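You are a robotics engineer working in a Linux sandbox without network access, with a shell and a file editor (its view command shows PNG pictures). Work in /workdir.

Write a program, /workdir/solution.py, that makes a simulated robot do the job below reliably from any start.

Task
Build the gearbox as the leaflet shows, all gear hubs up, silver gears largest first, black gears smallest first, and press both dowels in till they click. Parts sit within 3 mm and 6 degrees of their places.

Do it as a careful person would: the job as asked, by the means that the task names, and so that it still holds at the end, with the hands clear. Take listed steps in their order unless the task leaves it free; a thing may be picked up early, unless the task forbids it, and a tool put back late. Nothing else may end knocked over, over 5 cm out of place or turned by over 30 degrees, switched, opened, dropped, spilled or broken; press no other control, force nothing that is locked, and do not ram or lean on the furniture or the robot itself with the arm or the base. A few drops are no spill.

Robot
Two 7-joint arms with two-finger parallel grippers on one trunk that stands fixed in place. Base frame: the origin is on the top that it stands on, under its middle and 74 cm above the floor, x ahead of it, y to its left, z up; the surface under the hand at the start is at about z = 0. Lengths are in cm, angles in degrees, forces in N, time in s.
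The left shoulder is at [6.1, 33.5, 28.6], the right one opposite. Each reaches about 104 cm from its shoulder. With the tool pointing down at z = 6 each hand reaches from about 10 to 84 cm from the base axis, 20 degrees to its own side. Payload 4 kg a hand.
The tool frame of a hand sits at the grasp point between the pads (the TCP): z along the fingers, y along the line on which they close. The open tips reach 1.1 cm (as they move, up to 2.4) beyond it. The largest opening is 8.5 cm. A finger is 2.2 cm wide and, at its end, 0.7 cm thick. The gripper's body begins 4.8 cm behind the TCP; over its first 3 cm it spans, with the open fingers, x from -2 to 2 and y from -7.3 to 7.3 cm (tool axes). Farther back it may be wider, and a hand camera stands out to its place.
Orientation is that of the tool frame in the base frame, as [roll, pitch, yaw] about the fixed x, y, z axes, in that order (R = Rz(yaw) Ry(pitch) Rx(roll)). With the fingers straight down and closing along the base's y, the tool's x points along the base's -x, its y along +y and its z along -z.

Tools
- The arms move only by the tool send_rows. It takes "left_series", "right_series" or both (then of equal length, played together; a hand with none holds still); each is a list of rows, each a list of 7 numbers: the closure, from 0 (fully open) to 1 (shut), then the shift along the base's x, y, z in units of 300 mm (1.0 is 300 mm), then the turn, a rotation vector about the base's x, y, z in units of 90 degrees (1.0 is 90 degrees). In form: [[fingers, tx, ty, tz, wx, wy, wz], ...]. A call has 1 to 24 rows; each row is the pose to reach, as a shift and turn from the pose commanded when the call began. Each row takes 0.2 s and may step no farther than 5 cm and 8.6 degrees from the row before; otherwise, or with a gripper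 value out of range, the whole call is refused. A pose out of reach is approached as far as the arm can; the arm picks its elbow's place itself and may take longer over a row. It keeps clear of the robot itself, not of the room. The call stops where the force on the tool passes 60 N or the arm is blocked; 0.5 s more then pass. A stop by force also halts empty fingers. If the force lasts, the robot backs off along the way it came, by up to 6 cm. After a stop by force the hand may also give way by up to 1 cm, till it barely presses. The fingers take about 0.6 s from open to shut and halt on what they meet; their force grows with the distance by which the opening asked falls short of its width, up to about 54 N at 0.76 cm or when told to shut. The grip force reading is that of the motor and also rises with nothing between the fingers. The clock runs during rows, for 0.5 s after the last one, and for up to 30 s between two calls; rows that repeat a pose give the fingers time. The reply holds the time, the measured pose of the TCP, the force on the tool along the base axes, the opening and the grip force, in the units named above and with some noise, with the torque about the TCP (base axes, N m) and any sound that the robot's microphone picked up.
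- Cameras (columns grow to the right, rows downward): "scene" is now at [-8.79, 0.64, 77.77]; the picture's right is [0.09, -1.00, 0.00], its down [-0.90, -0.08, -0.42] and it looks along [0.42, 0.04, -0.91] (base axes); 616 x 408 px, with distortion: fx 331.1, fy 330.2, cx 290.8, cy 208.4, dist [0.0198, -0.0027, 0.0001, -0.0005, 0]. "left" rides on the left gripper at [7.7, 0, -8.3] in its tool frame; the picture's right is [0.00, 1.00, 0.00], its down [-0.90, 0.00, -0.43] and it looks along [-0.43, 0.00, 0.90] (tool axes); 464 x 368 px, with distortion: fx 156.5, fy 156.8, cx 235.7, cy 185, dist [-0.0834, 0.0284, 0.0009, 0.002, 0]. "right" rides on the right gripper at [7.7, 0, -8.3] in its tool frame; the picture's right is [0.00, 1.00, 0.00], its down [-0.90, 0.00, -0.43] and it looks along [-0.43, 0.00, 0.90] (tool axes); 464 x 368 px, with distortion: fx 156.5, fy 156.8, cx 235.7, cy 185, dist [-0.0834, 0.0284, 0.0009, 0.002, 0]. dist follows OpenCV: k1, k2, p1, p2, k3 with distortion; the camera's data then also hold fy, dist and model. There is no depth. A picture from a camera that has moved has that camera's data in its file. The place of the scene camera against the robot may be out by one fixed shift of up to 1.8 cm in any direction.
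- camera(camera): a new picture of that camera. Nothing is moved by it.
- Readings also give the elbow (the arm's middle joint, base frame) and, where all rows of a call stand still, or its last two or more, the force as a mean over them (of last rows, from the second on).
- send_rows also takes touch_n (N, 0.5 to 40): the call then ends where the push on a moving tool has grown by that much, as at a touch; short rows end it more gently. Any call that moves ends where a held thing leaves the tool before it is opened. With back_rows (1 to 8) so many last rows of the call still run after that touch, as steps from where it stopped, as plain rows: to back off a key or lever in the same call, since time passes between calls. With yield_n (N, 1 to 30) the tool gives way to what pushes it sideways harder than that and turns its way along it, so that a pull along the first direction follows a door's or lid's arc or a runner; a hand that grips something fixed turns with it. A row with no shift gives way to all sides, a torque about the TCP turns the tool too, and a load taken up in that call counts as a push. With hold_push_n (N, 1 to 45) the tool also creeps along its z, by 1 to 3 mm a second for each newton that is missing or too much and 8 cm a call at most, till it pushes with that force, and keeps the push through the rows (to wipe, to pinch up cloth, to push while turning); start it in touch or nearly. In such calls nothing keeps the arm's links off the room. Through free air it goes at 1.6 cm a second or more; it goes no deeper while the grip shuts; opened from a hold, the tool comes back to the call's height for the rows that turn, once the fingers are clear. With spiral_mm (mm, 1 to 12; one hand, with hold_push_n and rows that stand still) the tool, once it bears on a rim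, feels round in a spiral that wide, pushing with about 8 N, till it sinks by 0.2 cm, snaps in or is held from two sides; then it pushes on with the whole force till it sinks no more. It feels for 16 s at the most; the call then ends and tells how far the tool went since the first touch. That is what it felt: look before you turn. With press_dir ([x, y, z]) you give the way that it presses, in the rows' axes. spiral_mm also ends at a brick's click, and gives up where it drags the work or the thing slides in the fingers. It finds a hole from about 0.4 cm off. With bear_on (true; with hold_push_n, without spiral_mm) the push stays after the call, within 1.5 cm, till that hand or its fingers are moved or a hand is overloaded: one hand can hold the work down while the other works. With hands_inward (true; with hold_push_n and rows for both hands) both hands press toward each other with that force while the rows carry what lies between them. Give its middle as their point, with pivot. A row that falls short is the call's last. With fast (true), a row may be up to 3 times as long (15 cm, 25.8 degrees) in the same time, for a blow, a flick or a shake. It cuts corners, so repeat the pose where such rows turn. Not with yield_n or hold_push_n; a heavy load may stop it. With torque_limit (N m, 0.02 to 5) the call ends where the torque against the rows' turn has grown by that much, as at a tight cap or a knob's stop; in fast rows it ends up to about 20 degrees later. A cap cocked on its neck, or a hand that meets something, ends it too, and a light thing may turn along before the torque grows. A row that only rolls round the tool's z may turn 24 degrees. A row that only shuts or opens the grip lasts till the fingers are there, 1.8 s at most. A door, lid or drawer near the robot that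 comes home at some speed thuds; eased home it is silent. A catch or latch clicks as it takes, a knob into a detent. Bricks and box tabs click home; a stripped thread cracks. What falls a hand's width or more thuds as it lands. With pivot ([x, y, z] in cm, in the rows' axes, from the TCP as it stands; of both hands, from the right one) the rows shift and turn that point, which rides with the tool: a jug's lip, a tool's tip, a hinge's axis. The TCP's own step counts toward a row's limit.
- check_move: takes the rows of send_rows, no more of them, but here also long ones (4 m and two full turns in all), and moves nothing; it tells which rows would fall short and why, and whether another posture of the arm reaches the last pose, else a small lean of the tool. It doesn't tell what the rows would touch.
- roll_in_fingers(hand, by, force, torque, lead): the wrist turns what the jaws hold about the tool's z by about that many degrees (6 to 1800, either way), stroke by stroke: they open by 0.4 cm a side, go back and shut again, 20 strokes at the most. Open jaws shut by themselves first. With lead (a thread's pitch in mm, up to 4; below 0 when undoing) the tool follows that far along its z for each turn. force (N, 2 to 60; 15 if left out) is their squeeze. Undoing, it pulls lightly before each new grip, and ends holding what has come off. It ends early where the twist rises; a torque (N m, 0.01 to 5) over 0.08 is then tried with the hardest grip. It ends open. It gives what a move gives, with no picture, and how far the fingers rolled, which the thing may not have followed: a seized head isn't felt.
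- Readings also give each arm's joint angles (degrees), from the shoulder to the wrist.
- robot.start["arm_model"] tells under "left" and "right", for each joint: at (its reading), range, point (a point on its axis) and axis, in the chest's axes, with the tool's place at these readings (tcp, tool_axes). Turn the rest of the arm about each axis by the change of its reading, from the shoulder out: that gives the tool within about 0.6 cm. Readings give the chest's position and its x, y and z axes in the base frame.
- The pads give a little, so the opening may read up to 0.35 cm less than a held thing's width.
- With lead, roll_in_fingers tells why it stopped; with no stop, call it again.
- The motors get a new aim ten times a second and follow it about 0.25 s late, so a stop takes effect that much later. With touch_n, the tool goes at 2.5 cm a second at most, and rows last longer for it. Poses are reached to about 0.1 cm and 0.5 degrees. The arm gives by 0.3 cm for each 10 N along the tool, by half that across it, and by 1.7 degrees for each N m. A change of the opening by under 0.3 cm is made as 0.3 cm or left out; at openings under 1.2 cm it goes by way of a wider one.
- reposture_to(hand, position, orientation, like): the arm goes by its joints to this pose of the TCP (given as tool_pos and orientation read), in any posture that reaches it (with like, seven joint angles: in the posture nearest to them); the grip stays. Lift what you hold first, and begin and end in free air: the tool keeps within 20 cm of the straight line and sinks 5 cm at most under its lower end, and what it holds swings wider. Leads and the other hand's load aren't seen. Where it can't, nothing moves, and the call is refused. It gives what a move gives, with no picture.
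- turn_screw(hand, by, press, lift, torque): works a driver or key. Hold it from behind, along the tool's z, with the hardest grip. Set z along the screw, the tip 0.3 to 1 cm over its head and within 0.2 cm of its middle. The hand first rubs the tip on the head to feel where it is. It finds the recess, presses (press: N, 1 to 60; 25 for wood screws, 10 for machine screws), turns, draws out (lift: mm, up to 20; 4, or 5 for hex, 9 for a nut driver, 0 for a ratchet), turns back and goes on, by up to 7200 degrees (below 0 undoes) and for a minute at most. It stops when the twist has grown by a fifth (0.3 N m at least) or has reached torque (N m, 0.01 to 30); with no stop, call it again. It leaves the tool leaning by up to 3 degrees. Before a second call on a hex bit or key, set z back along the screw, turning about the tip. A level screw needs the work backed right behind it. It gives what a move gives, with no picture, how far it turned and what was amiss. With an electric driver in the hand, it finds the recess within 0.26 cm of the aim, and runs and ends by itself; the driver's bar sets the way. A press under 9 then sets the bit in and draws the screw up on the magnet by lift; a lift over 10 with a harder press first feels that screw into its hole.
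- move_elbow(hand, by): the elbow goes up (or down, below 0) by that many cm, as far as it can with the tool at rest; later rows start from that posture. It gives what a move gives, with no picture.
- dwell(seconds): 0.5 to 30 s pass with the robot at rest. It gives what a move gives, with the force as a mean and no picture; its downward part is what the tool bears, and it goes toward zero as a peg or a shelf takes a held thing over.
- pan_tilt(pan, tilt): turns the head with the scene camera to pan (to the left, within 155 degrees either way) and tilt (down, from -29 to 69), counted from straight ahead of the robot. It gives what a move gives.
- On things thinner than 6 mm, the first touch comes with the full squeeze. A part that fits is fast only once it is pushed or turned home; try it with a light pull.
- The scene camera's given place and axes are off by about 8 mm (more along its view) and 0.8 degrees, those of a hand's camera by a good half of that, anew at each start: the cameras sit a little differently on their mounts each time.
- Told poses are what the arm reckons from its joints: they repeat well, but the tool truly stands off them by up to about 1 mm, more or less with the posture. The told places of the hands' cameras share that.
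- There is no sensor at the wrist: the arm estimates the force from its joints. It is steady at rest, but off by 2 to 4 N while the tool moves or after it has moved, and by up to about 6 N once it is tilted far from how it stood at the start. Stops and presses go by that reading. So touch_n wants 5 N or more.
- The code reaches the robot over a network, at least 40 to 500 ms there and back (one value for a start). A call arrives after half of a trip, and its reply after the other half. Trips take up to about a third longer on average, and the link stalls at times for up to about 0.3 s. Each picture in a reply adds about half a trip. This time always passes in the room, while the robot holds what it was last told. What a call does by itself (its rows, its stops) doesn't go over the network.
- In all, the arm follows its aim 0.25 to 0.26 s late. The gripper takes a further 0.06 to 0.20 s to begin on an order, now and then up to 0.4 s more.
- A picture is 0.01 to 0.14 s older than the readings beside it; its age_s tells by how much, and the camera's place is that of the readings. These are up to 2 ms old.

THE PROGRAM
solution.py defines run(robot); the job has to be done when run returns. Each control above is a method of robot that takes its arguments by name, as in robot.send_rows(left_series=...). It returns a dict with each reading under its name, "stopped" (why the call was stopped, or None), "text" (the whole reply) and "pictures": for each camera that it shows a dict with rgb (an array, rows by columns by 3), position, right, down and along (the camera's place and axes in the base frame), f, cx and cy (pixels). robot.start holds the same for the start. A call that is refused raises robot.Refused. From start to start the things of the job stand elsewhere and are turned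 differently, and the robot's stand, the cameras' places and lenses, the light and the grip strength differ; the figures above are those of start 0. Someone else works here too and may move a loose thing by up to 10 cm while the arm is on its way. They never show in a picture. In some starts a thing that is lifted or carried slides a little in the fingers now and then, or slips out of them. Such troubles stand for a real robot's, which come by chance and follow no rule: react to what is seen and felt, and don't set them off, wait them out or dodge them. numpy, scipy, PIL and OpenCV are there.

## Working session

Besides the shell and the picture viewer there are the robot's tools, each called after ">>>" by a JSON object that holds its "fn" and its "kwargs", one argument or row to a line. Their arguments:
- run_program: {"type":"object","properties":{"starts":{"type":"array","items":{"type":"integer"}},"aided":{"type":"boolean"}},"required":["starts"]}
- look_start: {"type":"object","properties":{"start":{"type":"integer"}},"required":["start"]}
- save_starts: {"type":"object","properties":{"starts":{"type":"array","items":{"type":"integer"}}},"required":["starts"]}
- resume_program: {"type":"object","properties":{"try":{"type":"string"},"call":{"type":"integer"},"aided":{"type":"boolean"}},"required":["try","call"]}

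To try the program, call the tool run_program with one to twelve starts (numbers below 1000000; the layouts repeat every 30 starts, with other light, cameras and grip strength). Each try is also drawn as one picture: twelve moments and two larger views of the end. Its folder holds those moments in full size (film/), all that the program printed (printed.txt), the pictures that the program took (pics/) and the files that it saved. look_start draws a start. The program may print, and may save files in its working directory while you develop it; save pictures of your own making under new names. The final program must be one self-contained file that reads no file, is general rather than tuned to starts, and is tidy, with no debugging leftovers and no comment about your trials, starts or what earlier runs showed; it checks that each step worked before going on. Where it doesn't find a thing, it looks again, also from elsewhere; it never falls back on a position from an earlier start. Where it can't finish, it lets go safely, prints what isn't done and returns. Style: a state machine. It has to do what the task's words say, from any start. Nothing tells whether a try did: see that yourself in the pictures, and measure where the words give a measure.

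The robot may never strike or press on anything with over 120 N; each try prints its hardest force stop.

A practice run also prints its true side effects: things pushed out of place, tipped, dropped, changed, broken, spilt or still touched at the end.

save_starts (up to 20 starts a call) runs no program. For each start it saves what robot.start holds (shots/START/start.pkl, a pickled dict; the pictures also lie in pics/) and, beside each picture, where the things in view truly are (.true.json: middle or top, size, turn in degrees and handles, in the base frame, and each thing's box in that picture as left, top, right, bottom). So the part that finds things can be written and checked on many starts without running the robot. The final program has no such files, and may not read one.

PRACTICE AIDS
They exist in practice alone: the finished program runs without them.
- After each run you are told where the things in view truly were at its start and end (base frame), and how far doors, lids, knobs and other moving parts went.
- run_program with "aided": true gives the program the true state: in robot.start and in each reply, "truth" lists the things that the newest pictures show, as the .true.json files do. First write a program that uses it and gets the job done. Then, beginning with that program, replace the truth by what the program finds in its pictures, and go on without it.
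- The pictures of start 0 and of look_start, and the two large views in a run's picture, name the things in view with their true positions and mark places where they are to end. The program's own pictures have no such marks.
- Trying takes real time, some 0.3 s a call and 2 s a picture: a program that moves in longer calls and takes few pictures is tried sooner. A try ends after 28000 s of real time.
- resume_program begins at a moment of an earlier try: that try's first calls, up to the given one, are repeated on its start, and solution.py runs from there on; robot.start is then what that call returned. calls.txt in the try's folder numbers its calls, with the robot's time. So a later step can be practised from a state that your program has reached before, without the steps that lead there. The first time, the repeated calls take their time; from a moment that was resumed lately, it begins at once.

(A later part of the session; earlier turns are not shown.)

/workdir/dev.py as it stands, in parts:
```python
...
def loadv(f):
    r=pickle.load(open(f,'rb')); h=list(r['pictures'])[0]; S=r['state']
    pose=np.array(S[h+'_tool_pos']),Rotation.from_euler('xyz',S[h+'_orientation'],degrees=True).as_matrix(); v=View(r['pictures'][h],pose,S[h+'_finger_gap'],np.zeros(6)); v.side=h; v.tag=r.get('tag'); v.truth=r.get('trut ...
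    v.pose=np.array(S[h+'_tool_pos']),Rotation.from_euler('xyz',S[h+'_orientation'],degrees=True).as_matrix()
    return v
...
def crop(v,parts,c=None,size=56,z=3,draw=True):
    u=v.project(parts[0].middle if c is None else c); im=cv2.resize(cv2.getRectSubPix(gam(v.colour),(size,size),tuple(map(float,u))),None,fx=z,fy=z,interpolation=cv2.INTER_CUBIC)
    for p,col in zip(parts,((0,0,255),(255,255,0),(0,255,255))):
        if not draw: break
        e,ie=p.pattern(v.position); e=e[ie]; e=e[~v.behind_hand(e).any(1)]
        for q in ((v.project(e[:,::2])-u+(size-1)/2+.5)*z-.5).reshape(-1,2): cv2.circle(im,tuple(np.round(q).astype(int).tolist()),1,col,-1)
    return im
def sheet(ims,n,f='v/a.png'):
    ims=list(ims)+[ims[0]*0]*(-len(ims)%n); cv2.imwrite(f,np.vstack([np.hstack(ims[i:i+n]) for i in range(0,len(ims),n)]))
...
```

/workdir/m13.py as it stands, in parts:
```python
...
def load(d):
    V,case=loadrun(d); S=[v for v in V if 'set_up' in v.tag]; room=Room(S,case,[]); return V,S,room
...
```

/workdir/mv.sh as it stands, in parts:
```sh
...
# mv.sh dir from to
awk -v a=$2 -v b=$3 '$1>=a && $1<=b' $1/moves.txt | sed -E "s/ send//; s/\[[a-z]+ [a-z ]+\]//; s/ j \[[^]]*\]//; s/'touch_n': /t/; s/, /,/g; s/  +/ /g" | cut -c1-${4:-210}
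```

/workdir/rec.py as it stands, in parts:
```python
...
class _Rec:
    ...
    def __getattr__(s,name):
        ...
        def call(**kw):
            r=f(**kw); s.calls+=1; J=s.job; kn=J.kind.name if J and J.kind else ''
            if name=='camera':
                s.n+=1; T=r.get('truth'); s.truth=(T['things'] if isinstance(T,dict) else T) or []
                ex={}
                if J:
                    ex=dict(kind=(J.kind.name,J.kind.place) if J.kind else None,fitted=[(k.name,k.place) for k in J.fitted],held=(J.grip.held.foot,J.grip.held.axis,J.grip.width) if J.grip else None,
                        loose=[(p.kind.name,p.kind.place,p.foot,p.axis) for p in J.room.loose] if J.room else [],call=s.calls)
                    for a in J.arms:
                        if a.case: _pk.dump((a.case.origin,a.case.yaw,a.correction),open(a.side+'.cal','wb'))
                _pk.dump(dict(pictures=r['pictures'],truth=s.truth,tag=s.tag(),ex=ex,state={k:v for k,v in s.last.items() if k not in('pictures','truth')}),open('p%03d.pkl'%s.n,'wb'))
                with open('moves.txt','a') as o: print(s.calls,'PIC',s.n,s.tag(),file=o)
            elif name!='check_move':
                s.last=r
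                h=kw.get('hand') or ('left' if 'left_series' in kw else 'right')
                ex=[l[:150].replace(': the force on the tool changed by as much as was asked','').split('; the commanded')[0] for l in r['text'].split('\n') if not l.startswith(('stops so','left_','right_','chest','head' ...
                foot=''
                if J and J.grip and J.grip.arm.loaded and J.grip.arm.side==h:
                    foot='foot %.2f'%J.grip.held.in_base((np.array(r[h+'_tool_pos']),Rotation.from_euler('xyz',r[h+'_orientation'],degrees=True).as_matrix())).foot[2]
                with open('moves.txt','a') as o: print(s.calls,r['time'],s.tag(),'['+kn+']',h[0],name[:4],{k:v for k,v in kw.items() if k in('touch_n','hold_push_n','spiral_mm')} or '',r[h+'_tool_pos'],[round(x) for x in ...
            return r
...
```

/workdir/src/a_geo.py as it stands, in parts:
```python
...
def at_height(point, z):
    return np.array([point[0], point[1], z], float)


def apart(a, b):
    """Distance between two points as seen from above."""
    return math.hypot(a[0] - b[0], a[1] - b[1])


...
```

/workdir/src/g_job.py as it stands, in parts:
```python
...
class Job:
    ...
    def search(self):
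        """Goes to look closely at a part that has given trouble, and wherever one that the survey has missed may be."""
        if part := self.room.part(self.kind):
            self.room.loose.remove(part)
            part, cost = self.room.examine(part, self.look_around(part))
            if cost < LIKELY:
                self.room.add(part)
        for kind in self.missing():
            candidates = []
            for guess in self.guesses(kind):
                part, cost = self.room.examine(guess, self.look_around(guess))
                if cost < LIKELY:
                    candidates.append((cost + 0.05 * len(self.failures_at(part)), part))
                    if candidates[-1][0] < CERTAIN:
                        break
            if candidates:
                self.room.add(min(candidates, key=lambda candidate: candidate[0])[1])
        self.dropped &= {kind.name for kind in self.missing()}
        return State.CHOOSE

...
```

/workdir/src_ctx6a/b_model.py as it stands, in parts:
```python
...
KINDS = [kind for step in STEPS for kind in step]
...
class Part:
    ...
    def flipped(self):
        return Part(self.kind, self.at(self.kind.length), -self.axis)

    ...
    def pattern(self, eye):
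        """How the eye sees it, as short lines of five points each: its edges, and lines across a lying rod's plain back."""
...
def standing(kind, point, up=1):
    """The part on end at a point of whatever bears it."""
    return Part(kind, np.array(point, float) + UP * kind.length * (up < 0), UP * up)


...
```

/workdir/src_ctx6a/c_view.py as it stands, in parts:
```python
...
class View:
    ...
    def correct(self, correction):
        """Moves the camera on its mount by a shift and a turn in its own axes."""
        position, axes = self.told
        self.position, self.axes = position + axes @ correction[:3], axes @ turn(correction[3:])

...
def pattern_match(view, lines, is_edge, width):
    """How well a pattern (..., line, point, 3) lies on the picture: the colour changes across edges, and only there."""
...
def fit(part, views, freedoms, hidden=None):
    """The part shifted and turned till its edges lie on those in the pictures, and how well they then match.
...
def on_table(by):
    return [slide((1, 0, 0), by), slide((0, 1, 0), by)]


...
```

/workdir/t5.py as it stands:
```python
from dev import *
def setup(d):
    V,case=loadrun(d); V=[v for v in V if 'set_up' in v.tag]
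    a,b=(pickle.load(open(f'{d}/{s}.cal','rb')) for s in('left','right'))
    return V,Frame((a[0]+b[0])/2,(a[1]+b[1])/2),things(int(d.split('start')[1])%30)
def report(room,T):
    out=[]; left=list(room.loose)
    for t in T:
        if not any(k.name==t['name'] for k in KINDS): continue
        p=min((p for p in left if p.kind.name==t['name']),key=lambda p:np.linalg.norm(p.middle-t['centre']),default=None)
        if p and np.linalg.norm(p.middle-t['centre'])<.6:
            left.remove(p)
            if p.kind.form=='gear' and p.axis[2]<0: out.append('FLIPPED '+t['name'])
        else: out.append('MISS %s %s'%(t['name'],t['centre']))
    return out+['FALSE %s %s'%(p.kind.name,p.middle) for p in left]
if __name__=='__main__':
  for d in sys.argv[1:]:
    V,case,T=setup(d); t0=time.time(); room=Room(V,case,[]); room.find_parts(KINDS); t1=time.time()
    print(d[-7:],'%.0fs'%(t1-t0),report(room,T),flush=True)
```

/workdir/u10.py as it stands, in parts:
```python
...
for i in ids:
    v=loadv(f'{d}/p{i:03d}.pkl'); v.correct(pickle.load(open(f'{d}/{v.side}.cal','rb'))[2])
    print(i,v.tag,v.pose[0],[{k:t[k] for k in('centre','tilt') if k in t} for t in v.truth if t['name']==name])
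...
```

>>> {"fn": "resume_program", "kwargs": {
  "try": "035_start164",
  "call": 126,
  "aided": true
}}

```text
start 164: the program ran to its end; ended at 261 s after 2 calls; force stops 0; side effects: none; picture: runs/037_start164/film.png
truly, at the start (base frame, cm): black mainshaft middle [38.5, -25.0, 6.7], turned -90.0 degrees; silver layshaft middle [38.5, -30.0, 6.0], turned -90.0 degrees; short kick spindle middle [41.9, -15.0, 3.8], turned -144.0 degrees; largest silver gear middle [21.5, 19.1, 0.8], turned -33.0 degrees; large silver gear middle [16.3, 42.4, 0.8], turned 78.0 degrees; medium silver gear middle [51.3, 29.6, 0.8], turned -15.0 degrees; small silver gear middle [43.2, 11.1, 0.8], turned 10.0 degrees; small black gear middle [43.8, -8.5, 0.8], turned -173.0 degrees; medium black gear middle [40.2, 20.3, 0.8], turned 104.0 degrees; large black gear middle [23.4, 30.1, 0.8], turned -116.0 degrees; kick pinion middle [27.9, -41.0, 0.8], turned -83.0 degrees; kick ratchet middle [26.9, -29.4, 0.5], turned -51.0 degrees; sealed bearing middle [8.5, -4.4, 0.5], turned 38.0 degrees; sealed bearing middle [56.8, -41.8, 0.5], turned -41.0 degrees; hollow dowel middle [49.3, -31.7, 0.6], turned 144.0 degrees; hollow dowel middle [32.3, -33.4, 0.6], turned 40.0 degrees
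truly, at the end (base frame, cm): black mainshaft middle [28.5, -3.6, 8.3], turned -16.0 degrees; silver layshaft middle [28.5, -7.8, 7.6], turned -126.0 degrees; short kick spindle middle [26.9, -12.3, 6.1], turned 159.0 degrees; largest silver gear middle [21.5, 19.1, 0.8], turned -33.0 degrees; large silver gear middle [16.3, 42.4, 0.8], turned 78.0 degrees; medium silver gear middle [51.3, 29.6, 0.8], turned -15.0 degrees; small silver gear middle [43.2, 11.1, 0.8], turned 10.0 degrees; small black gear middle [43.8, -8.5, 0.8], turned -173.0 degrees; medium black gear middle [40.2, 20.3, 0.8], turned 104.0 degrees; large black gear middle [23.4, 30.1, 0.8], turned -116.0 degrees; kick pinion middle [26.9, -12.2, 5.3], turned 1.0 degrees; kick ratchet middle [26.9, -29.4, 0.5], turned -51.0 degrees; sealed bearing middle [8.5, -4.4, 0.5], turned 38.0 degrees; sealed bearing middle [56.8, -41.8, 0.5], turned -41.0 degrees; hollow dowel middle [49.3, -31.7, 0.6], turned 144.0 degrees; hollow dowel middle [32.3, -33.4, 0.6], turned 40.0 degrees
[ 27.01 -12.15  17.06] 1.56 [ 0.7  0.3 -1.2] [([26.9, -12.2, 5.3], 0)]
time 260.3 calls 2 pics 2 cpu 0
```

```bash
cd /workdir && cat > u11.py <<'E'
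from tp import *
def bm(way,view):
    teeth = fit(replace(way, kind=replace(way.kind, bore=0)), [view], on_table(0.6))[0]
    lines, is_edge = replace(teeth, kind=way.kind).pattern(view.position)
    return pattern_match(view, lines[-8:], is_edge[-8:], 1.0),replace(teeth, kind=way.kind)
out=[]; ims=[]
for d in sorted(glob.glob('runs/0[23][0-9]_start*')):
    if int(d[5:8])<27 or not os.path.exists(d+'/moves.txt'): continue
    for l in open(d+'/moves.txt'):
        w=l.split()
        if w[1]=='PIC' and (w[3]=='pick' or 'look_around' in w[3]):
            f=f'{d}/p{int(w[2]):03d}.pkl'; r=pickle.load(open(f,'rb')); kn=r['ex']['kind']
            if not r['truth']: continue
            P=np.array(r['state'][list(r['pictures'])[0]+'_tool_pos'])
            T=[t for t in r['truth'] if apart(t['centre'],P)<2.5 and t['centre'][2]<1 and any(k.name==t['name'] and k.form=='gear' for k in KINDS)]
            if not T: continue
            t=T[0]; k=next(k for k in KINDS if k.name==t['name']); v=loadv(f); v.correct(pickle.load(open(f'{d}/{v.side}.cal','rb'))[2])
            p=standing(k,at_height(t['centre'],0),1 if t['tilt']<90 else -1)
            a,b=bm(p,v),bm(p.flipped(),v); out.append((d[5:],w[2],w[3][:6],k.name,t['tilt'],a[0],b[0]))
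            if a[0]-b[0]<0.04 and len(ims)<24: ims.append(crop(v,[a[1],b[1]],size=70,z=3)); print(len(ims),out[-1])
pickle.dump(out,open('flip.pk','wb'))
m=np.array([o[5]-o[6] for o in out]); print(len(m),np.percentile(m,[0,1,5,25,50]),sum(o[4]>90 for o in out))
sheet(ims,6)
E
python u11.py
```

```text
1 ('028_start96', '67', 'search', 'large silver gear', 0, np.float32(0.5170673), np.float32(0.47952545))
2 ('028_start96', '68', 'search', 'large silver gear', 0, np.float32(0.34214953), np.float32(0.318202))
3 ('028_start96', '69', 'search', 'large silver gear', 0, np.float32(0.36482835), np.float32(0.33436412))
4 ('029_start124', '65', 'pick', 'small black gear', 0, np.float32(0.20743294), np.float32(0.22767197))
5 ('029_start143', '71', 'search', 'medium silver gear', 0, np.float32(0.5763383), np.float32(0.5883485))
6 ('029_start143', '82', 'pick', 'small silver gear', 0, np.float32(0.32652193), np.float32(0.3162347))
7 ('029_start148', '81', 'search', 'kick pinion', 180, np.float32(0.51952296), np.float32(0.5061685))
8 ('030_start130', '41', 'pick', 'small black gear', 0, np.float32(0.17626767), np.float32(0.14296505))
9 ('030_start148', '91', 'search', 'large silver gear', 0, np.float32(0.51573944), np.float32(0.57183784))
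10 ('030_start148', '92', 'search', 'large silver gear', 0, np.float32(0.5073044), np.float32(0.49732536))
11 ('030_start148', '93', 'search', 'large silver gear', 0, np.float32(0.48264274), np.float32(0.53778446))
12 ('032_start143', '80', 'search', 'medium silver gear', 0, np.float32(0.54146296), np.float32(0.50806814))
13 ('032_start143', '100', 'search', 'medium silver gear', 0, np.float32(0.120049596), np.float32(0.19861102))Traceback (most recent call last):
  File "/workdir/u11.py", line 11, in <module>
    if w[1]=='PIC' and (w[3]=='pick' or 'look_around' in w[3]):
                        ~^^^
IndexError: list index out of range
```

View /workdir/v/a.png

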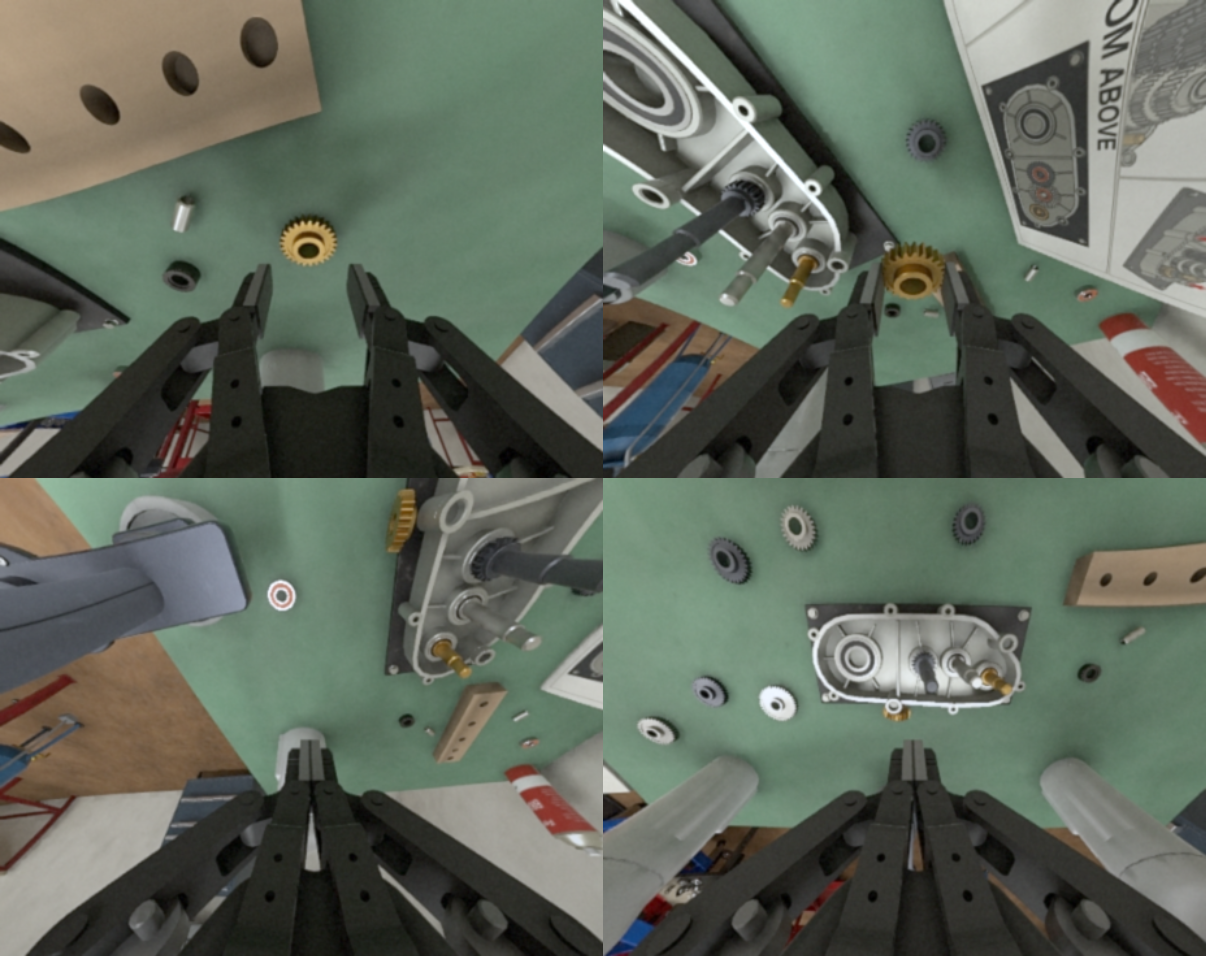

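```bash
cd /workdir; wc -l src/*.py; cat build.sh; cat src/d_arm.py
```

```text
  103 src/a_geo.py
  239 src/b_model.py
  236 src/c_view.py
  186 src/d_arm.py
  413 src/e_room.py
  221 src/f_plan.py
  475 src/g_job.py
 1873 total
#!/bin/bash
cd /workdir; cat_src(){ for f in src/[a-g]_*.py; do python - "$f" <<'P'
import sys; print(open(sys.argv[1]).read().rstrip('\n')+'\n\n')
P
done; }
cat_src | python -c "import sys; print(sys.stdin.read().rstrip('\n'))" > solution.py
if [ "$1" != final ]; then cat "$@" rec.py >> solution.py; fi
python -m py_compile solution.py && wc -l solution.py
# ---------------------------------------------------------------- arms

# Points of a hand, and how far each has to stay from the upright bases of the arms.
KEEP_OFF = [((0, 0, 0), 9.0), ((0, 0, -9), 14.0), ((7, 0, -13), 14.0), ((0, 0, -30), 18.0)]


class Mishap(Exception):
    """A step did not go as planned."""


class Dropped(Mishap):
    """The part has left the fingers."""


class Arm:
    """One arm with its gripper and camera. A pose is a pair of the grasp point and the tool's axes."""

    def __init__(self, robot, side):
        self.robot, self.side = robot, side
        self.sign = 1 if side == "left" else -1
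        self.shoulder = np.array([6.1, 33.4 * self.sign, 28.6])
        self.correction = np.zeros(6)
        self.other = self.case = None
        self.closure = 0.0
        self.loaded = False
        self.read(robot.start)
        self.aim = self.pose

    def read(self, reply):
        def value(name):
            return reply[f"{self.side}_{name}"]
        self.position = np.array(value("tool_pos"), float)
        self.axes = Rotation.from_euler("xyz", value("orientation"), degrees=True).as_matrix()
        self.pose = self.position, self.axes
        self.force = np.array(value("ft_force"), float)
        self.gap = value("finger_gap")
        self.angles = value("joint angles")
        self.text = reply.get("text") or ""

    def look(self):
        return View(self.robot.camera(camera=self.side)["pictures"][self.side], self.pose, self.gap, self.correction)

    def joints(self, pose):
        """The joint angles for a pose with the elbow on top, or None where it is out of reach."""
        upper, fore = 42.1, 31.4
        wrist = pose[0] - 30.95 * pose[1][:, 2] - self.shoulder
        bend = (wrist @ wrist - upper ** 2 - fore ** 2) / (2 * upper * fore)
        if abs(bend) > 1:
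            return None
        elbow = math.acos(bend)
        lift = (math.atan2(math.hypot(wrist[0], wrist[1]), wrist[2])
                - math.atan2(fore * math.sin(elbow), upper + fore * bend))
        hand = (rot_z(heading(wrist)) @ rot_y(math.degrees(lift + elbow))).T @ pose[1] @ rot_z(180)
        return np.array([-self.sign * heading(wrist), math.degrees(lift), 0, math.degrees(elbow),
                         self.sign * heading(hand[:, 2]), math.degrees(math.acos(np.clip(hand[2, 2], -1, 1))),
                         self.sign * heading((-hand[2, 0], hand[2, 1]))])

    def strain(self, pose):
        """How near a pose is to the joints' ends or to a shoulder: 0 at ease, 1 or more out of bounds."""
        angles = self.joints(pose)
        if angles is None:
            return math.inf
        nearness = max(room / apart(placed(np.array(point), pose), arm.shoulder)
                       for point, room in KEEP_OFF for arm in (self, self.other))
        return max(abs(angles[0]) / 150, abs(angles[3] - 84) / 57, abs(angles[4]) / 130, abs(angles[5] - 64) / 46,
                   abs(angles[6]) / 145, nearness)

    def effort(self, *poses):
        """A cost for the most strained of the poses."""
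        strain = max(map(self.strain, poses))
        return math.inf if strain >= 1 else 45 * max(strain - 0.78, 0) ** 2 + 0.5 * strain

    def trespass(self, point):
        """A cost for working on the other arm's side of the table."""
        return 0.05 * max(-self.sign * point[1], 0)

    def follow(self, path, hold=1, **options):
        """Goes through the poses; True where a touch or a search ended the move."""
        path = list(path) + [path[-1]] * hold
        while path:
            (position, axes), rows, last = self.aim, [], np.zeros(6)
            while path and len(rows) < 24 and np.linalg.norm(last[3:]) < 150:
                row = np.r_[path[0][0] - position, Rotation.from_matrix(path[0][1] @ axes.T).as_rotvec(degrees=True)]
                steps = math.ceil(max(np.linalg.norm(row[:3] - last[:3]) / 4.5, np.linalg.norm(row[3:] - last[3:]) / 8.4))
                if steps > 1:
                    row = last + (row - last) / steps
                else:
                    path.pop(0)
                rows.append([self.closure, *map(float, row[:3] / 30), *map(float, row[3:] / 90)])
                last = row
            self.aim = position + last[:3], turn(last[3:]) @ axes
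            if self.take_in(self.robot.send_rows(**{f"{self.side}_series": rows}, **options), feeling=bool(options)):
                return True
        return False

    def take_in(self, reply, feeling):
        """Reads the reply to a move, and raises what went wrong in it."""
        self.read(reply)
        stopped, short = reply["stopped"], "out of reach" in self.text
        if short or stopped and "row's line" not in self.text:
            self.other.read(reply)
            self.aim, self.other.aim = self.pose, self.other.pose
        if self.loaded and (self.gap < 0.5 or "left the tool" in self.text):
            self.loaded = False
            raise Dropped("it slipped out of the fingers")
        if short or stopped and (not feeling or "its limit" in stopped):
            raise Mishap(f"the {self.side} arm stopped short: {stopped or 'out of reach'}")
        return bool(stopped)

    def go(self, pose, hold=1):
        self.follow([pose], hold)

    def shift(self, by, hold=1):
        self.go((self.aim[0] + by, self.aim[1]), hold)

    def rise_to(self, z):
        self.shift(UP * max(z - self.aim[0][2], 0))

    def settle(self, path):
        """Goes through poses to rest at the last one, in free air; a miss there means that the aim was misjudged."""
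        self.follow(path, hold=3)
        if np.linalg.norm(self.position - self.aim[0]) > 0.17:
            self.aim = self.position, self.aim[1]
            self.follow(path[-1:], hold=3)

    def feel(self, goal, touch):
        """Goes straight to a position; True where a touch of that force ended the move."""
        start, axes = self.aim
        if not self.follow([(goal, axes)], hold=2, touch_n=touch):
            return False
        way = unit(goal - start)
        self.aim = start + way * ((self.position - start) @ way), axes
        return True

    def feel_down(self, z, touch):
        return self.feel(at_height(self.aim[0], z), touch)

    def feel_round(self):
        """Searches in a spiral till what it holds sinks in."""
        self.follow([self.aim], hold=3, hold_push_n=10, spiral_mm=5, press_dir=[0, 0, -1])
        self.aim = self.pose

    def grip(self, gap):
        """Sets the opening; 0 is the hardest grip."""
        self.loaded = False
        self.closure = float(np.clip(1 - gap / WIDEST, 0, 1))
        self.go(self.aim, hold=2)

    def polar(self, pose):
        """A pose as its bearing and distance from the shoulder, its height, and the hand's turn, lean and roll there."""
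        position, axes = pose
        bearing, yaw = heading(position - self.shoulder), heading((axes[1, 1], -axes[0, 1]))
        roll = math.degrees(math.asin(axes[2, 1]))
        along = rot_x(-roll) @ rot_z(-yaw) @ axes[:, 2]
        return np.array([bearing, apart(position, self.shoulder), position[2], wrap(yaw - bearing + 180),
                         heading((-along[2], along[0])), roll])

    def arc(self, start, end, bulge=0.0, haste=0.0, fineness=1):
        """Poses from one to another that swing round the shoulder, so that the wrist never winds up.

        The way bulges outward by so much, and with haste the hand takes on its new lean earlier.
        """
        a, b = self.polar(start), self.polar(end)
        d = b - a
        length = np.linalg.norm([math.radians(d[0]) * max(a[1], b[1]), abs(d[1]) + 2 * abs(bulge), d[2]])
        shares = np.linspace(0, 1, fineness * math.ceil(max(1, length / 3.5, math.hypot(d[0] + d[3], d[4], d[5]) / 7.5)) + 1)
        steps = a + np.outer(shares, d) + np.outer(np.sin(np.pi * shares), (0, bulge, 0, 0, haste * d[4], 0))
        return [(at_height(self.shoulder + rot_z(bearing)[:, 0] * distance, z), facing(twist + bearing - 180, lean, roll))
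                for bearing, distance, z, twist, lean, roll in steps]

    def reposture(self, pose):
        """Goes to a pose by the joints and puts the elbow on top."""
        orientation = Rotation.from_matrix(pose[1]).as_euler("xyz", degrees=True)
        self.read(self.robot.reposture_to(hand=self.side, position=pose[0].tolist(), orientation=orientation.tolist(),
                                          like=self.joints(pose).tolist()))
        self.aim = self.pose

    def raise_elbow(self):
        if abs(self.angles[2]) > 35:
            self.read(self.robot.move_elbow(hand=self.side, by=20))

    def station(self, x, y, z, yaw, lean=0):
        """A pose given for the left arm, mirrored for the right one."""
        return np.array([x, y * self.sign, z], float), facing(yaw * self.sign, lean)
```

```bash
cd /workdir; cat src/g_job.py
```

```text
# ---------------------------------------------------------------- the job

# Stations of the left hand as x, y, z, yaw and lean; the right hand's are their mirror images.
PARK = (30, 58, 32, 215, 0)
CASE_LOOKS = [(24, 2, 30, 180, 0), (30, 12, 32, 180, 0), (20, -8, 32, 160, 0)]
TOUR = [(11, 8, 22, 100, 20), (26, 2, 22, 180, 0), (44, 12, 22, 180, 0), (48, 40, 22, 115, 0), (22, 33, 22, 180, 25),
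        (30, 52, 22, 215, 0), (10, 58, 22, 260, 25)]
MOST_TRIES = 10
# The costs of a match with close pictures under which a part may well be there, and no other place need be seen.
LIKELY, CERTAIN = -0.25, -0.35
# How deep a part has gone in once it has found its way, and once it stays there by itself.
BITES = {"shaft": (0.4, 1.5), "gear": (0.4, 0.8), "ring": (0.4, 0.8), "bearing": (0.25, 0.35), "dowel": (0.05, 0.25)}
# The push that tight parts get when they seem to be home.
FIRM = {"bearing": 40, "dowel": 48}

State = Enum("State", "SET_UP SURVEY SEARCH CHOOSE ROLL PICK HAND_OVER SET_ASIDE INSERT PRESS RECOVER FINISH END")


class Job:
    """The state machine: each state is a method that returns the next state."""

    def __init__(self, robot):
        self.robot = robot
        self.arms = [Arm(robot, "left"), Arm(robot, "right")]
        self.arms[0].other, self.arms[1].other = self.arms[::-1]
        self.room = None
        self.first_views = []
        self.last_seen = []     # the loose parts as they were before the latest survey
        self.fitted = []
        self.kind = None        # the part in work,
        self.grip = None        # how it is or will be held,
        self.axes = None        # and the hand's axes for taking it
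        self.roll_plan = None
        self.tries = Counter()
        self.slides = Counter()
        self.bad_grips = []
        self.bad_meetings = []
        self.dropped = set()    # the names of parts that may have fallen into the case
        self.distrusted = []    # parts that were not where a survey had them

    def run(self):
        state = State.SET_UP
        while state is not State.END:
            try:
                state = getattr(self, state.name.lower())()
            except (Mishap, self.robot.Refused) as trouble:
                print(f"{state.name} {self.kind.name if self.kind else ''}: {trouble}")
                self.tries[self.kind] += 1
                if isinstance(trouble, Dropped) and over_case(self.room.case, self.grip.arm.position, margin=6):
                    self.dropped.add(self.kind.name)
                state = State.END if state is State.FINISH else State.RECOVER
        undone = [f"{kind.name} ({kind.place})" for kind in KINDS if kind not in self.fitted]
        print("Not fitted: " + ", ".join(undone) if undone else "The gearbox is built.")

    # ---- moving about

    def obstacles(self, other_hand, avoiding=np.zeros((0, 3))):
        return self.room.heights(also=np.r_[avoiding, placed(hand_points(WIDEST), other_hand)])

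    def travel(self, arm, goal, avoiding=np.zeros((0, 3))):
        """Moves the hand, with what it holds, to a pose by a clear way."""
        points = self.grip.laden if arm.loaded else hand_points(round(arm.gap, 1))
        way = route(arm, arm.aim, goal, points, self.obstacles(arm.other.pose, avoiding), arm.loaded)[1]
        if way is None:
            raise Mishap(f"no clear way for the {arm.side} arm")
        arm.raise_elbow()
        arm.settle(way)

    def park(self, arm):
        if np.linalg.norm(arm.position - arm.station(*PARK)[0]) > 1:
            self.travel(arm, arm.station(*PARK))

    def look_from(self, arm, pose):
        arm.follow(arm.arc(arm.aim, pose), hold=3)
        return arm.look()

    def tour(self, arm, case):
        """Pictures from above all that stands on the arm's side of the table; the arm ends parked."""
        arm.rise_to(22)
        arm.grip(0)
        arm.raise_elbow()
        poses = [arm.station(*station) for station in TOUR]
        poses[3:3] = [(case.to_base((x - MOUNT[0], 5 + 21 * arm.sign, 22)), facing(180)) for x in (-5, 9)]
        views = [self.look_from(arm, pose) for pose in poses]
        arm.follow(arm.arc(arm.aim, arm.station(*PARK)))
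        return views

    # ---- finding things

    def set_up(self):
        """Finds the case, and from its marks how each hand's camera truly sits."""
        for arm in self.arms:
            arm.shift(UP * (36 - arm.position[2]))
            arm.reposture(arm.station(*PARK))
        views = []
        for arm in self.arms:
            arm.grip(0)
            for station in CASE_LOOKS:
                high = [self.look_from(arm, arm.station(*station))]
                score, case = find_case(high[0])
                if score > 0.08:
                    break
            else:
                raise Mishap("the case is not in sight")
            close = []
            for z, yaw in ((22, 180), (13, 195), (12, 90), (13, 20), (22, 90)):
                axes = facing(yaw * arm.sign)
                (high if z > 20 else close).append(self.look_from(arm, (case.to_base((0, 3, z)) - 4 * axes[:, 0], axes)))
            around = self.tour(arm, case)
            case, correction, _ = calibrate(high, case, np.zeros(6))
            for _ in range(2):
                case, correction, miss = calibrate(high + close + around, case, correction)
            if miss > 0.5:
                raise Mishap(f"the {arm.side} camera's pictures of the case do not agree")
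            arm.case, arm.correction = case, correction
            views += high + close + around
        self.first_views = views
        self.map_room(views)
        return State.SEARCH

    def survey(self):
        arms = sorted(self.arms, key=lambda arm: -np.linalg.norm(arm.position - arm.station(*PARK)[0]))
        self.park(arms[1])
        self.map_room([view for arm in arms for view in self.tour(arm, arm.case)])
        return State.SEARCH

    def map_room(self, views):
        left, right = (arm.case for arm in self.arms)
        self.last_seen = self.room.loose if self.room else []
        self.room = Room(views, Frame((left.origin + right.origin) / 2, (left.yaw + right.yaw) / 2), self.fitted)
        self.room.find_parts([kind for kind in KINDS if kind not in self.fitted], self.distrusted)

    def search(self):
        """Goes to look closely at a part that has given trouble, and wherever one that the survey has missed may be."""
        if part := self.room.part(self.kind):
            self.room.loose.remove(part)
            part, cost = self.room.examine(part, self.look_around(part))
            if cost < LIKELY:
                self.room.add(part)
        for kind in self.missing():
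            candidates = []
            for guess in self.guesses(kind):
                part, cost = self.room.examine(guess, self.look_around(guess))
                if cost < LIKELY:
                    candidates.append((cost + 0.05 * len(self.failures_at(part)), part))
                    if candidates[-1][0] < CERTAIN:
                        break
            if candidates:
                self.room.add(min(candidates, key=lambda candidate: candidate[0])[1])
        self.dropped &= {kind.name for kind in self.missing()}
        return State.CHOOSE

    def missing(self):
        return [kind for kind in KINDS if kind not in self.fitted and not self.room.part(kind)]

    def guesses(self, kind):
        """Where a missing part may be."""
        for part in self.last_seen:
            if part.kind.name == kind.name and all(np.linalg.norm(part.middle - other.middle) > 0.8 for other in self.room.loose):
                yield replace(part, kind=kind)
        yield from self.room.suspects(kind, self.first_views * (kind.name in self.dropped))

    def look_around(self, part):
        """Close pictures of a part from up to three sides."""
        heights, others = self.room.heights(also=part.skin()), self.room.heights()
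        options = {arm: [] for arm in self.arms}
        for arm in self.arms:
            for yaw in YAWS:
                pose = part.middle + UP * (3 + part.kind.radius + part.kind.length / 2), facing(yaw)
                pose = raised(pose, max(0.0, 1 - heights.headroom(placed(hand_points(0), pose), level=2)))
                eye = placed(MOUNT, pose)
                cost = arm.effort(pose) + 0.2 * pose[0][2] + 5 * others.hides(part.middle, eye)
                options[arm] += [(cost + arm.trespass(pose[0]), yaw, pose)] * bool(cost < math.inf)
        arm = min(self.arms, key=lambda arm: sum(sorted([cost for cost, *_ in options[arm]] + [20] * 12)[:12]))
        chosen = {}
        for _, yaw, pose in sorted(options[arm], key=lambda option: option[0]):
            if len(chosen) < 3 and all(abs(wrap(yaw - other)) > 70 for other in chosen):
                chosen[yaw] = pose
        self.park(arm.other)
        arm.grip(0)
        views = []
        for pose in sorted(chosen.values(), key=lambda pose: arm.polar(pose)[3]):
            with suppress(Mishap):
                self.travel(arm, pose, avoiding=part.skin())
                views.append(arm.look())
        return views

    # ---- the states of one part

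    def due(self):
        """What is left of the leaflet's first unfinished step."""
        return next((left for step in STEPS if (left := [kind for kind in step if kind not in self.fitted])), [])

    def after(self, grip, heights):
        """What has to follow once the part is held so, and the cost of that."""
        if grip.held.kind not in self.due():
            return 0.0, State.SET_ASIDE
        cost = seating(grip, self.room.seat(grip.held.kind), heights)[0]
        return min([(cost, State.INSERT), (6.0 if can_hand_over(grip) else math.inf, State.HAND_OVER), (25.0, State.SET_ASIDE)],
                   key=lambda option: option[0])

    def failures_at(self, part):
        """The grips that have failed on such a part at about this place."""
        return [(arm, tried, axes) for arm, tried, axes in self.bad_grips
                if tried.kind.name == part.kind.name and apart(tried.middle, part.middle) < 1.5]

    def best_grip(self, part, cramped):
        """The grip and the hand's axes for taking a part at the least cost, counting what follows; or None."""
        heights, later, options = self.room.heights(without=[part.kind]), {}, []
        for cost, grip, axes in (option for arm in self.arms for option in grips(arm, part, heights, cramped)):
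            key = grip.arm, grip.endwise or round(grip.lean / 4), grip.width, can_hand_over(grip)
            if key not in later:
                later[key] = self.after(grip, heights)[0]
            failures = sum(arm is grip.arm and axes[:, 1] @ bad[:, 1] > 0.9 for arm, _, bad in self.failures_at(part))
            options.append((cost + later[key] + 5 * failures, grip, axes))
        heights = self.room.heights()
        for _, grip, axes in sorted(options, key=lambda option: option[0]):
            if route(grip.arm, grip.arm.station(*PARK), grip.hover(part, axes), hand_points(grip.opening), heights, False)[1]:
                return grip, axes

    def best_roll(self, part):
        """The arm, pose and stroke for rolling a lying rod, or None."""
        heights = self.room.heights(without=[part.kind])
        ways = [way for arm in self.arms if abs(part.axis[2]) < 0.5 and part.kind.is_rod for way in rollings(arm, part, heights)]
        cost, *plan = min(ways, key=lambda way: way[0], default=[math.inf])
        return plan if cost < math.inf else None

    def choose(self):
        """Takes up a part that is due, or first whatever lies on it."""
        if not self.due():
            return State.FINISH
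        for self.kind in sorted(self.due(), key=lambda kind: kind != self.kind):
            if part := self.room.part(self.kind):
                part = self.room.uppermost(part)
                plan = self.best_grip(part, cramped=False)
                if not plan and not self.failures_at(part):
                    plan = self.best_grip(part, cramped=True)
                self.roll_plan = None if plan else self.best_roll(part)
                if self.roll_plan:
                    self.kind = part.kind
                    return State.ROLL
                if plan := plan or self.best_grip(part, cramped=True):
                    self.grip, self.axes = plan
                    self.kind = part.kind
                    return State.PICK
        raise Mishap("no finger room at it" if part else "it is not in sight")

    def roll(self):
        """Rolls a rod that the fingers cannot get around into the open."""
        arm, pose, stroke = self.roll_plan
        self.tries[self.kind] += 0.5
        self.park(arm.other)
        arm.grip(0)
        self.travel(arm, raised(pose, 1.5))
        if not arm.feel_down(pose[0][2] - 0.6, touch=6) or abs(arm.position[2] - pose[0][2]) > 0.45:
            raise Mishap("the fingertips do not bear on it")
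        arm.follow([(arm.aim[0] + share * stroke, pose[1]) for share in np.linspace(-0.3, 1, 14).clip(0)], hold_push_n=6)
        arm.aim = arm.position, pose[1]
        arm.rise_to(pose[0][2] + 1)
        part = self.room.part(self.kind)
        self.room.loose[self.room.loose.index(part)] = part.moved(stroke / 2)
        return State.SURVEY

    def pick(self):
        grip, arm, part = self.grip, self.grip.arm, self.room.part(self.kind)
        self.bad_grips.append((arm, part, self.axes))
        self.park(arm.other)
        arm.grip(grip.opening)
        self.travel(arm, grip.hover(part, self.axes))
        seen = self.room.confirm(part, arm.look())
        if seen is None:
            self.distrusted.append(part)
            raise Mishap("it is not where it was seen")
        if seen.axis @ part.axis < 0:
            self.room.loose[self.room.loose.index(part)] = seen
            self.tries[self.kind] += 1
            return State.CHOOSE
        axes = rot_z(wrap(heading(seen.axis) - heading(part.axis)) * (abs(part.axis[2]) < 0.97)) @ self.axes
        arm.go(raised(grip.hover(seen, axes), -0.5))
        goal = grip.pose(seen, axes)[0]
        if arm.feel(goal - UP * grip.shallow, touch=8) and arm.position[2] > goal[2] + 0.15 * bool(grip.shallow):
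            raise Mishap("the fingers met something on the way down")
        if grip.shallow:
            grip.held = seen.in_tool((at_height(goal, arm.position[2]), axes))
        self.take_hold(grip)
        self.bad_grips.pop()
        self.room.loose.remove(part)
        return self.after(grip, self.room.heights())[1]

    def take_hold(self, grip):
        """Shuts the fingers and checks by their opening that they have the part."""
        grip.arm.grip(0)
        gap = grip.arm.gap
        if abs(gap + 0.08 - grip.width) > 0.33 + 0.3 * grip.endwise:
            grip.arm.grip(max(grip.opening, gap + 1))
            raise Mishap(f"the fingers closed to {gap:.2f} cm, not to {grip.width:.2f}")
        grip.arm.loaded = True

    def has_slid(self):
        """Whether the part sits elsewhere in the fingers than where it was taken; pictures may say so twice at most."""
        arm = self.grip.arm
        seen = self.slides[self.kind] < 2 and out_of_place(self.grip.part, arm.look())
        self.slides[self.kind] += seen
        return seen or arm.gap < self.grip.width - 0.5

    def has_ways(self, giving, taking, pose):
        """Whether both hands can come to a handover at these poses, and go on from there."""
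        giver, taker = self.grip.arm, taking.arm
        return (route(giver, backed(giving, 6), giver.station(*PARK), hand_points(round(self.grip.opening + 0.8, 1)),
                      self.obstacles(raised(pose, 0.5)), False)[1]
                and route(taker, taker.aim, backed(pose, 10), hand_points(taking.opening), self.obstacles(giving), False)[1]
                and route(giver, giver.aim, giving, self.grip.laden, self.obstacles(taker.pose), True)[1]
                and self.resting_pose(taking, pose))

    def resting_pose(self, grip, start):
        """The best pose for putting the held part down that can be reached from the start, or None."""
        heights = self.obstacles(grip.arm.other.station(*PARK))
        for pose in settings_down(grip, self.room.free_spots(), heights)[:40]:
            if route(grip.arm, start, raised(pose, 2), grip.laden, heights, True)[1]:
                return pose

    def hand_over(self):
        """Stands a lying rod on end, or turns a gear over, by passing it to the other hand."""
        giver, taker, heights = self.grip.arm, self.grip.arm.other, self.room.heights()
        untried = [meeting for meeting in meetings(self.grip, taker, heights)
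                   if all(apart(meeting[1][0], failed) > 6 for failed in self.bad_meetings)]
        for _, giving, taking, axes in untried[:300]:
            if self.has_ways(giving, taking, taking.pose(self.grip.held.in_base(giving), axes)):
                break
        else:
            return State.SET_ASIDE
        taker.grip(taking.opening)
        self.bad_meetings.append(giving[0])
        self.travel(giver, giving)
        if self.has_slid():
            return State.SET_ASIDE
        part = self.grip.part
        pose = taking.pose(part.moved(taker.case.to_base(giver.case.to_local(part.middle)) - part.middle), axes)
        self.travel(taker, backed(pose, 10))
        try:
            giver.go(giver.aim)
            taker.go(backed(pose, 2.5))
            if taker.feel(pose[0], touch=8):
                raise Mishap("the hands met")
            self.take_hold(taking)
        except Mishap:
            taker.go(backed(pose, 10))
            self.park(taker)
            raise
        self.bad_meetings.pop()
        giver.grip(self.grip.opening + 0.8)
        self.grip = taking
        giver.go(backed(giving, 6.5))
        self.park(giver)
        return State.SET_ASIDE

    def set_aside(self):
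        """Brings the part down on a free place. An upright shaft is gauged there; all else is let go and taken anew."""
        grip, arm, kind = self.grip, self.grip.arm, self.kind
        self.tries[kind] += 0.5
        self.park(arm.other)
        pose = self.resting_pose(grip, arm.aim)
        if pose is None:
            raise Mishap("there is no place to put it down")
        self.travel(arm, raised(pose, 2))
        touched = arm.feel_down(pose[0][2] - 1.5, touch=8)
        if touched and kind.form == "shaft" and grip.part.axis[2] > 0.9:
            grip.held = gauge(grip.part, arm.look()).in_tool(arm.pose)
            if self.tries[kind] < MOST_TRIES and self.after(grip, self.room.heights())[1] is State.INSERT:
                return State.INSERT
            yaw = heading(-arm.axes[:, 0])
            arm.go(grip.pose(standing(kind, grip.part.foot), facing(yaw, grip.lean)), hold=3)
        self.room.loose.append(at_rest(grip.part))
        arm.grip(grip.opening)
        arm.rise_to(grip.hover(grip.part, arm.axes)[0][2])
        return State.CHOOSE if self.tries[kind] < MOST_TRIES else State.FINISH

    def gate(self, above, heights):
        """The pose beside the case from which the held part is best brought in over its seat."""
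        arm, laden, options = self.grip.arm, self.grip.laden, []
        for side in (-11.5, 11.5):
            beside = above[0] + rot_z(arm.case.yaw)[:, 0] * (side - PLACES[self.kind.place][0]), above[1]
            cost, way = route(arm, beside, above, laden, heights, True)
            if way:
                options.append((cost + route(arm, arm.aim, way[0], laden, heights, True)[0], way[0]))
        return min(options, key=lambda option: option[0], default=(0, above))[1]

    def insert(self):
        """Lowers the part onto its shaft or into its bore, and lets go once it has taken."""
        grip, arm, kind = self.grip, self.grip.arm, self.kind
        seat, heights = self.room.seat(kind, arm.case), self.room.heights()
        _, axes, short = seating(grip, seat, heights)
        seated = grip.pose(seat, axes)
        entering, home = raised(seated, kind.entry - kind.seated), seated[0][2] + (short or -0.5)
        self.travel(arm, self.gate(raised(entering, 1.4), heights))
        if self.has_slid():
            return State.SET_ASIDE
        self.travel(arm, raised(entering, 1.4))

        def depth():
            return entering[0][2] - arm.position[2]

        bite, hold = BITES[kind.form]
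        try:
            touched = arm.feel_down(home, touch=8)
            if -0.3 < depth() < bite:
                arm.feel_round()
            if depth() > bite and arm.position[2] > seated[0][2] + short + 0.2:
                touched = arm.feel_down(home, touch=22)
        except Dropped:
            if depth() < -0.4:
                raise
            return State.PRESS
        there = touched and abs(arm.position[2] - seated[0][2]) < 0.25
        if not there and (depth() < hold or kind.form == "shaft"):
            reached = depth()
            arm.rise_to(entering[0][2] + 1.4)
            raise Mishap(f"it goes in by {reached:.2f} cm only")
        if not there or kind.form in ("bearing", "dowel"):
            return State.PRESS
        arm.grip(grip.opening)
        arm.rise_to(entering[0][2] + 3)
        self.fitted.append(kind)
        return State.CHOOSE

    def press(self):
        """Lets go, pushes the part home with the fingertips, and feels that it is there."""
        arm, kind = self.grip.arm, self.kind
        gap = 0.0 if kind.is_rod else 1.6
        around = self.room.heights(without=[shaft for shaft in STEPS[0] if shaft.place == kind.place])
        home = pressing(arm, self.room.seat(kind, arm.case).at(kind.length), gap, around)
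        rise = kind.entry - kind.seated
        arm.grip(self.grip.opening)
        arm.rise_to(max(home[0][2] + rise + 1.6, arm.position[2] + 2))
        arm.grip(gap)
        self.travel(arm, raised(home, rise + 1.5))

        def proud():
            return arm.position[2] - home[0][2]

        clicked = False
        if arm.feel_down(home[0][2] - 0.5, touch=8) and proud() < rise - 0.1:
            while not clicked and proud() > -0.4 and arm.force[2] < (FIRM.get(kind.form, -9) if proud() < 0.2 else 50):
                arm.shift(at_height(0.012 * arm.force, -0.35 if arm.force[2] < 20 else -0.18), hold=2)
                clicked = kind.form == "dowel" and "snap" in arm.text
        standing_out = proud()
        arm.rise_to(home[0][2] + rise + 1.5)
        if abs(standing_out) > 0.3:
            raise Mishap(f"it is felt {standing_out:.2f} cm above its place")
        self.fitted.append(kind)
        return State.CHOOSE

    # ---- trouble and the end

    def recover(self):
        if any(arm.loaded for arm in self.arms):
            return State.SET_ASIDE if self.tries[self.kind] < MOST_TRIES + 2 else State.FINISH
        if self.grip and self.grip.arm.gap < self.grip.opening - 0.3:
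            self.grip.arm.grip(self.grip.opening)
        if self.tries[self.kind] >= MOST_TRIES:
            return State.FINISH
        return State.SURVEY if self.room else State.SET_UP

    def finish(self):
        for arm in self.arms if self.room else []:
            with suppress(Mishap):
                if arm.loaded:
                    arm.feel_down(0, touch=8)
                    arm.grip(self.grip.opening)
                self.park(arm)
        return State.END


def run(robot):
    Job(robot).run()
```

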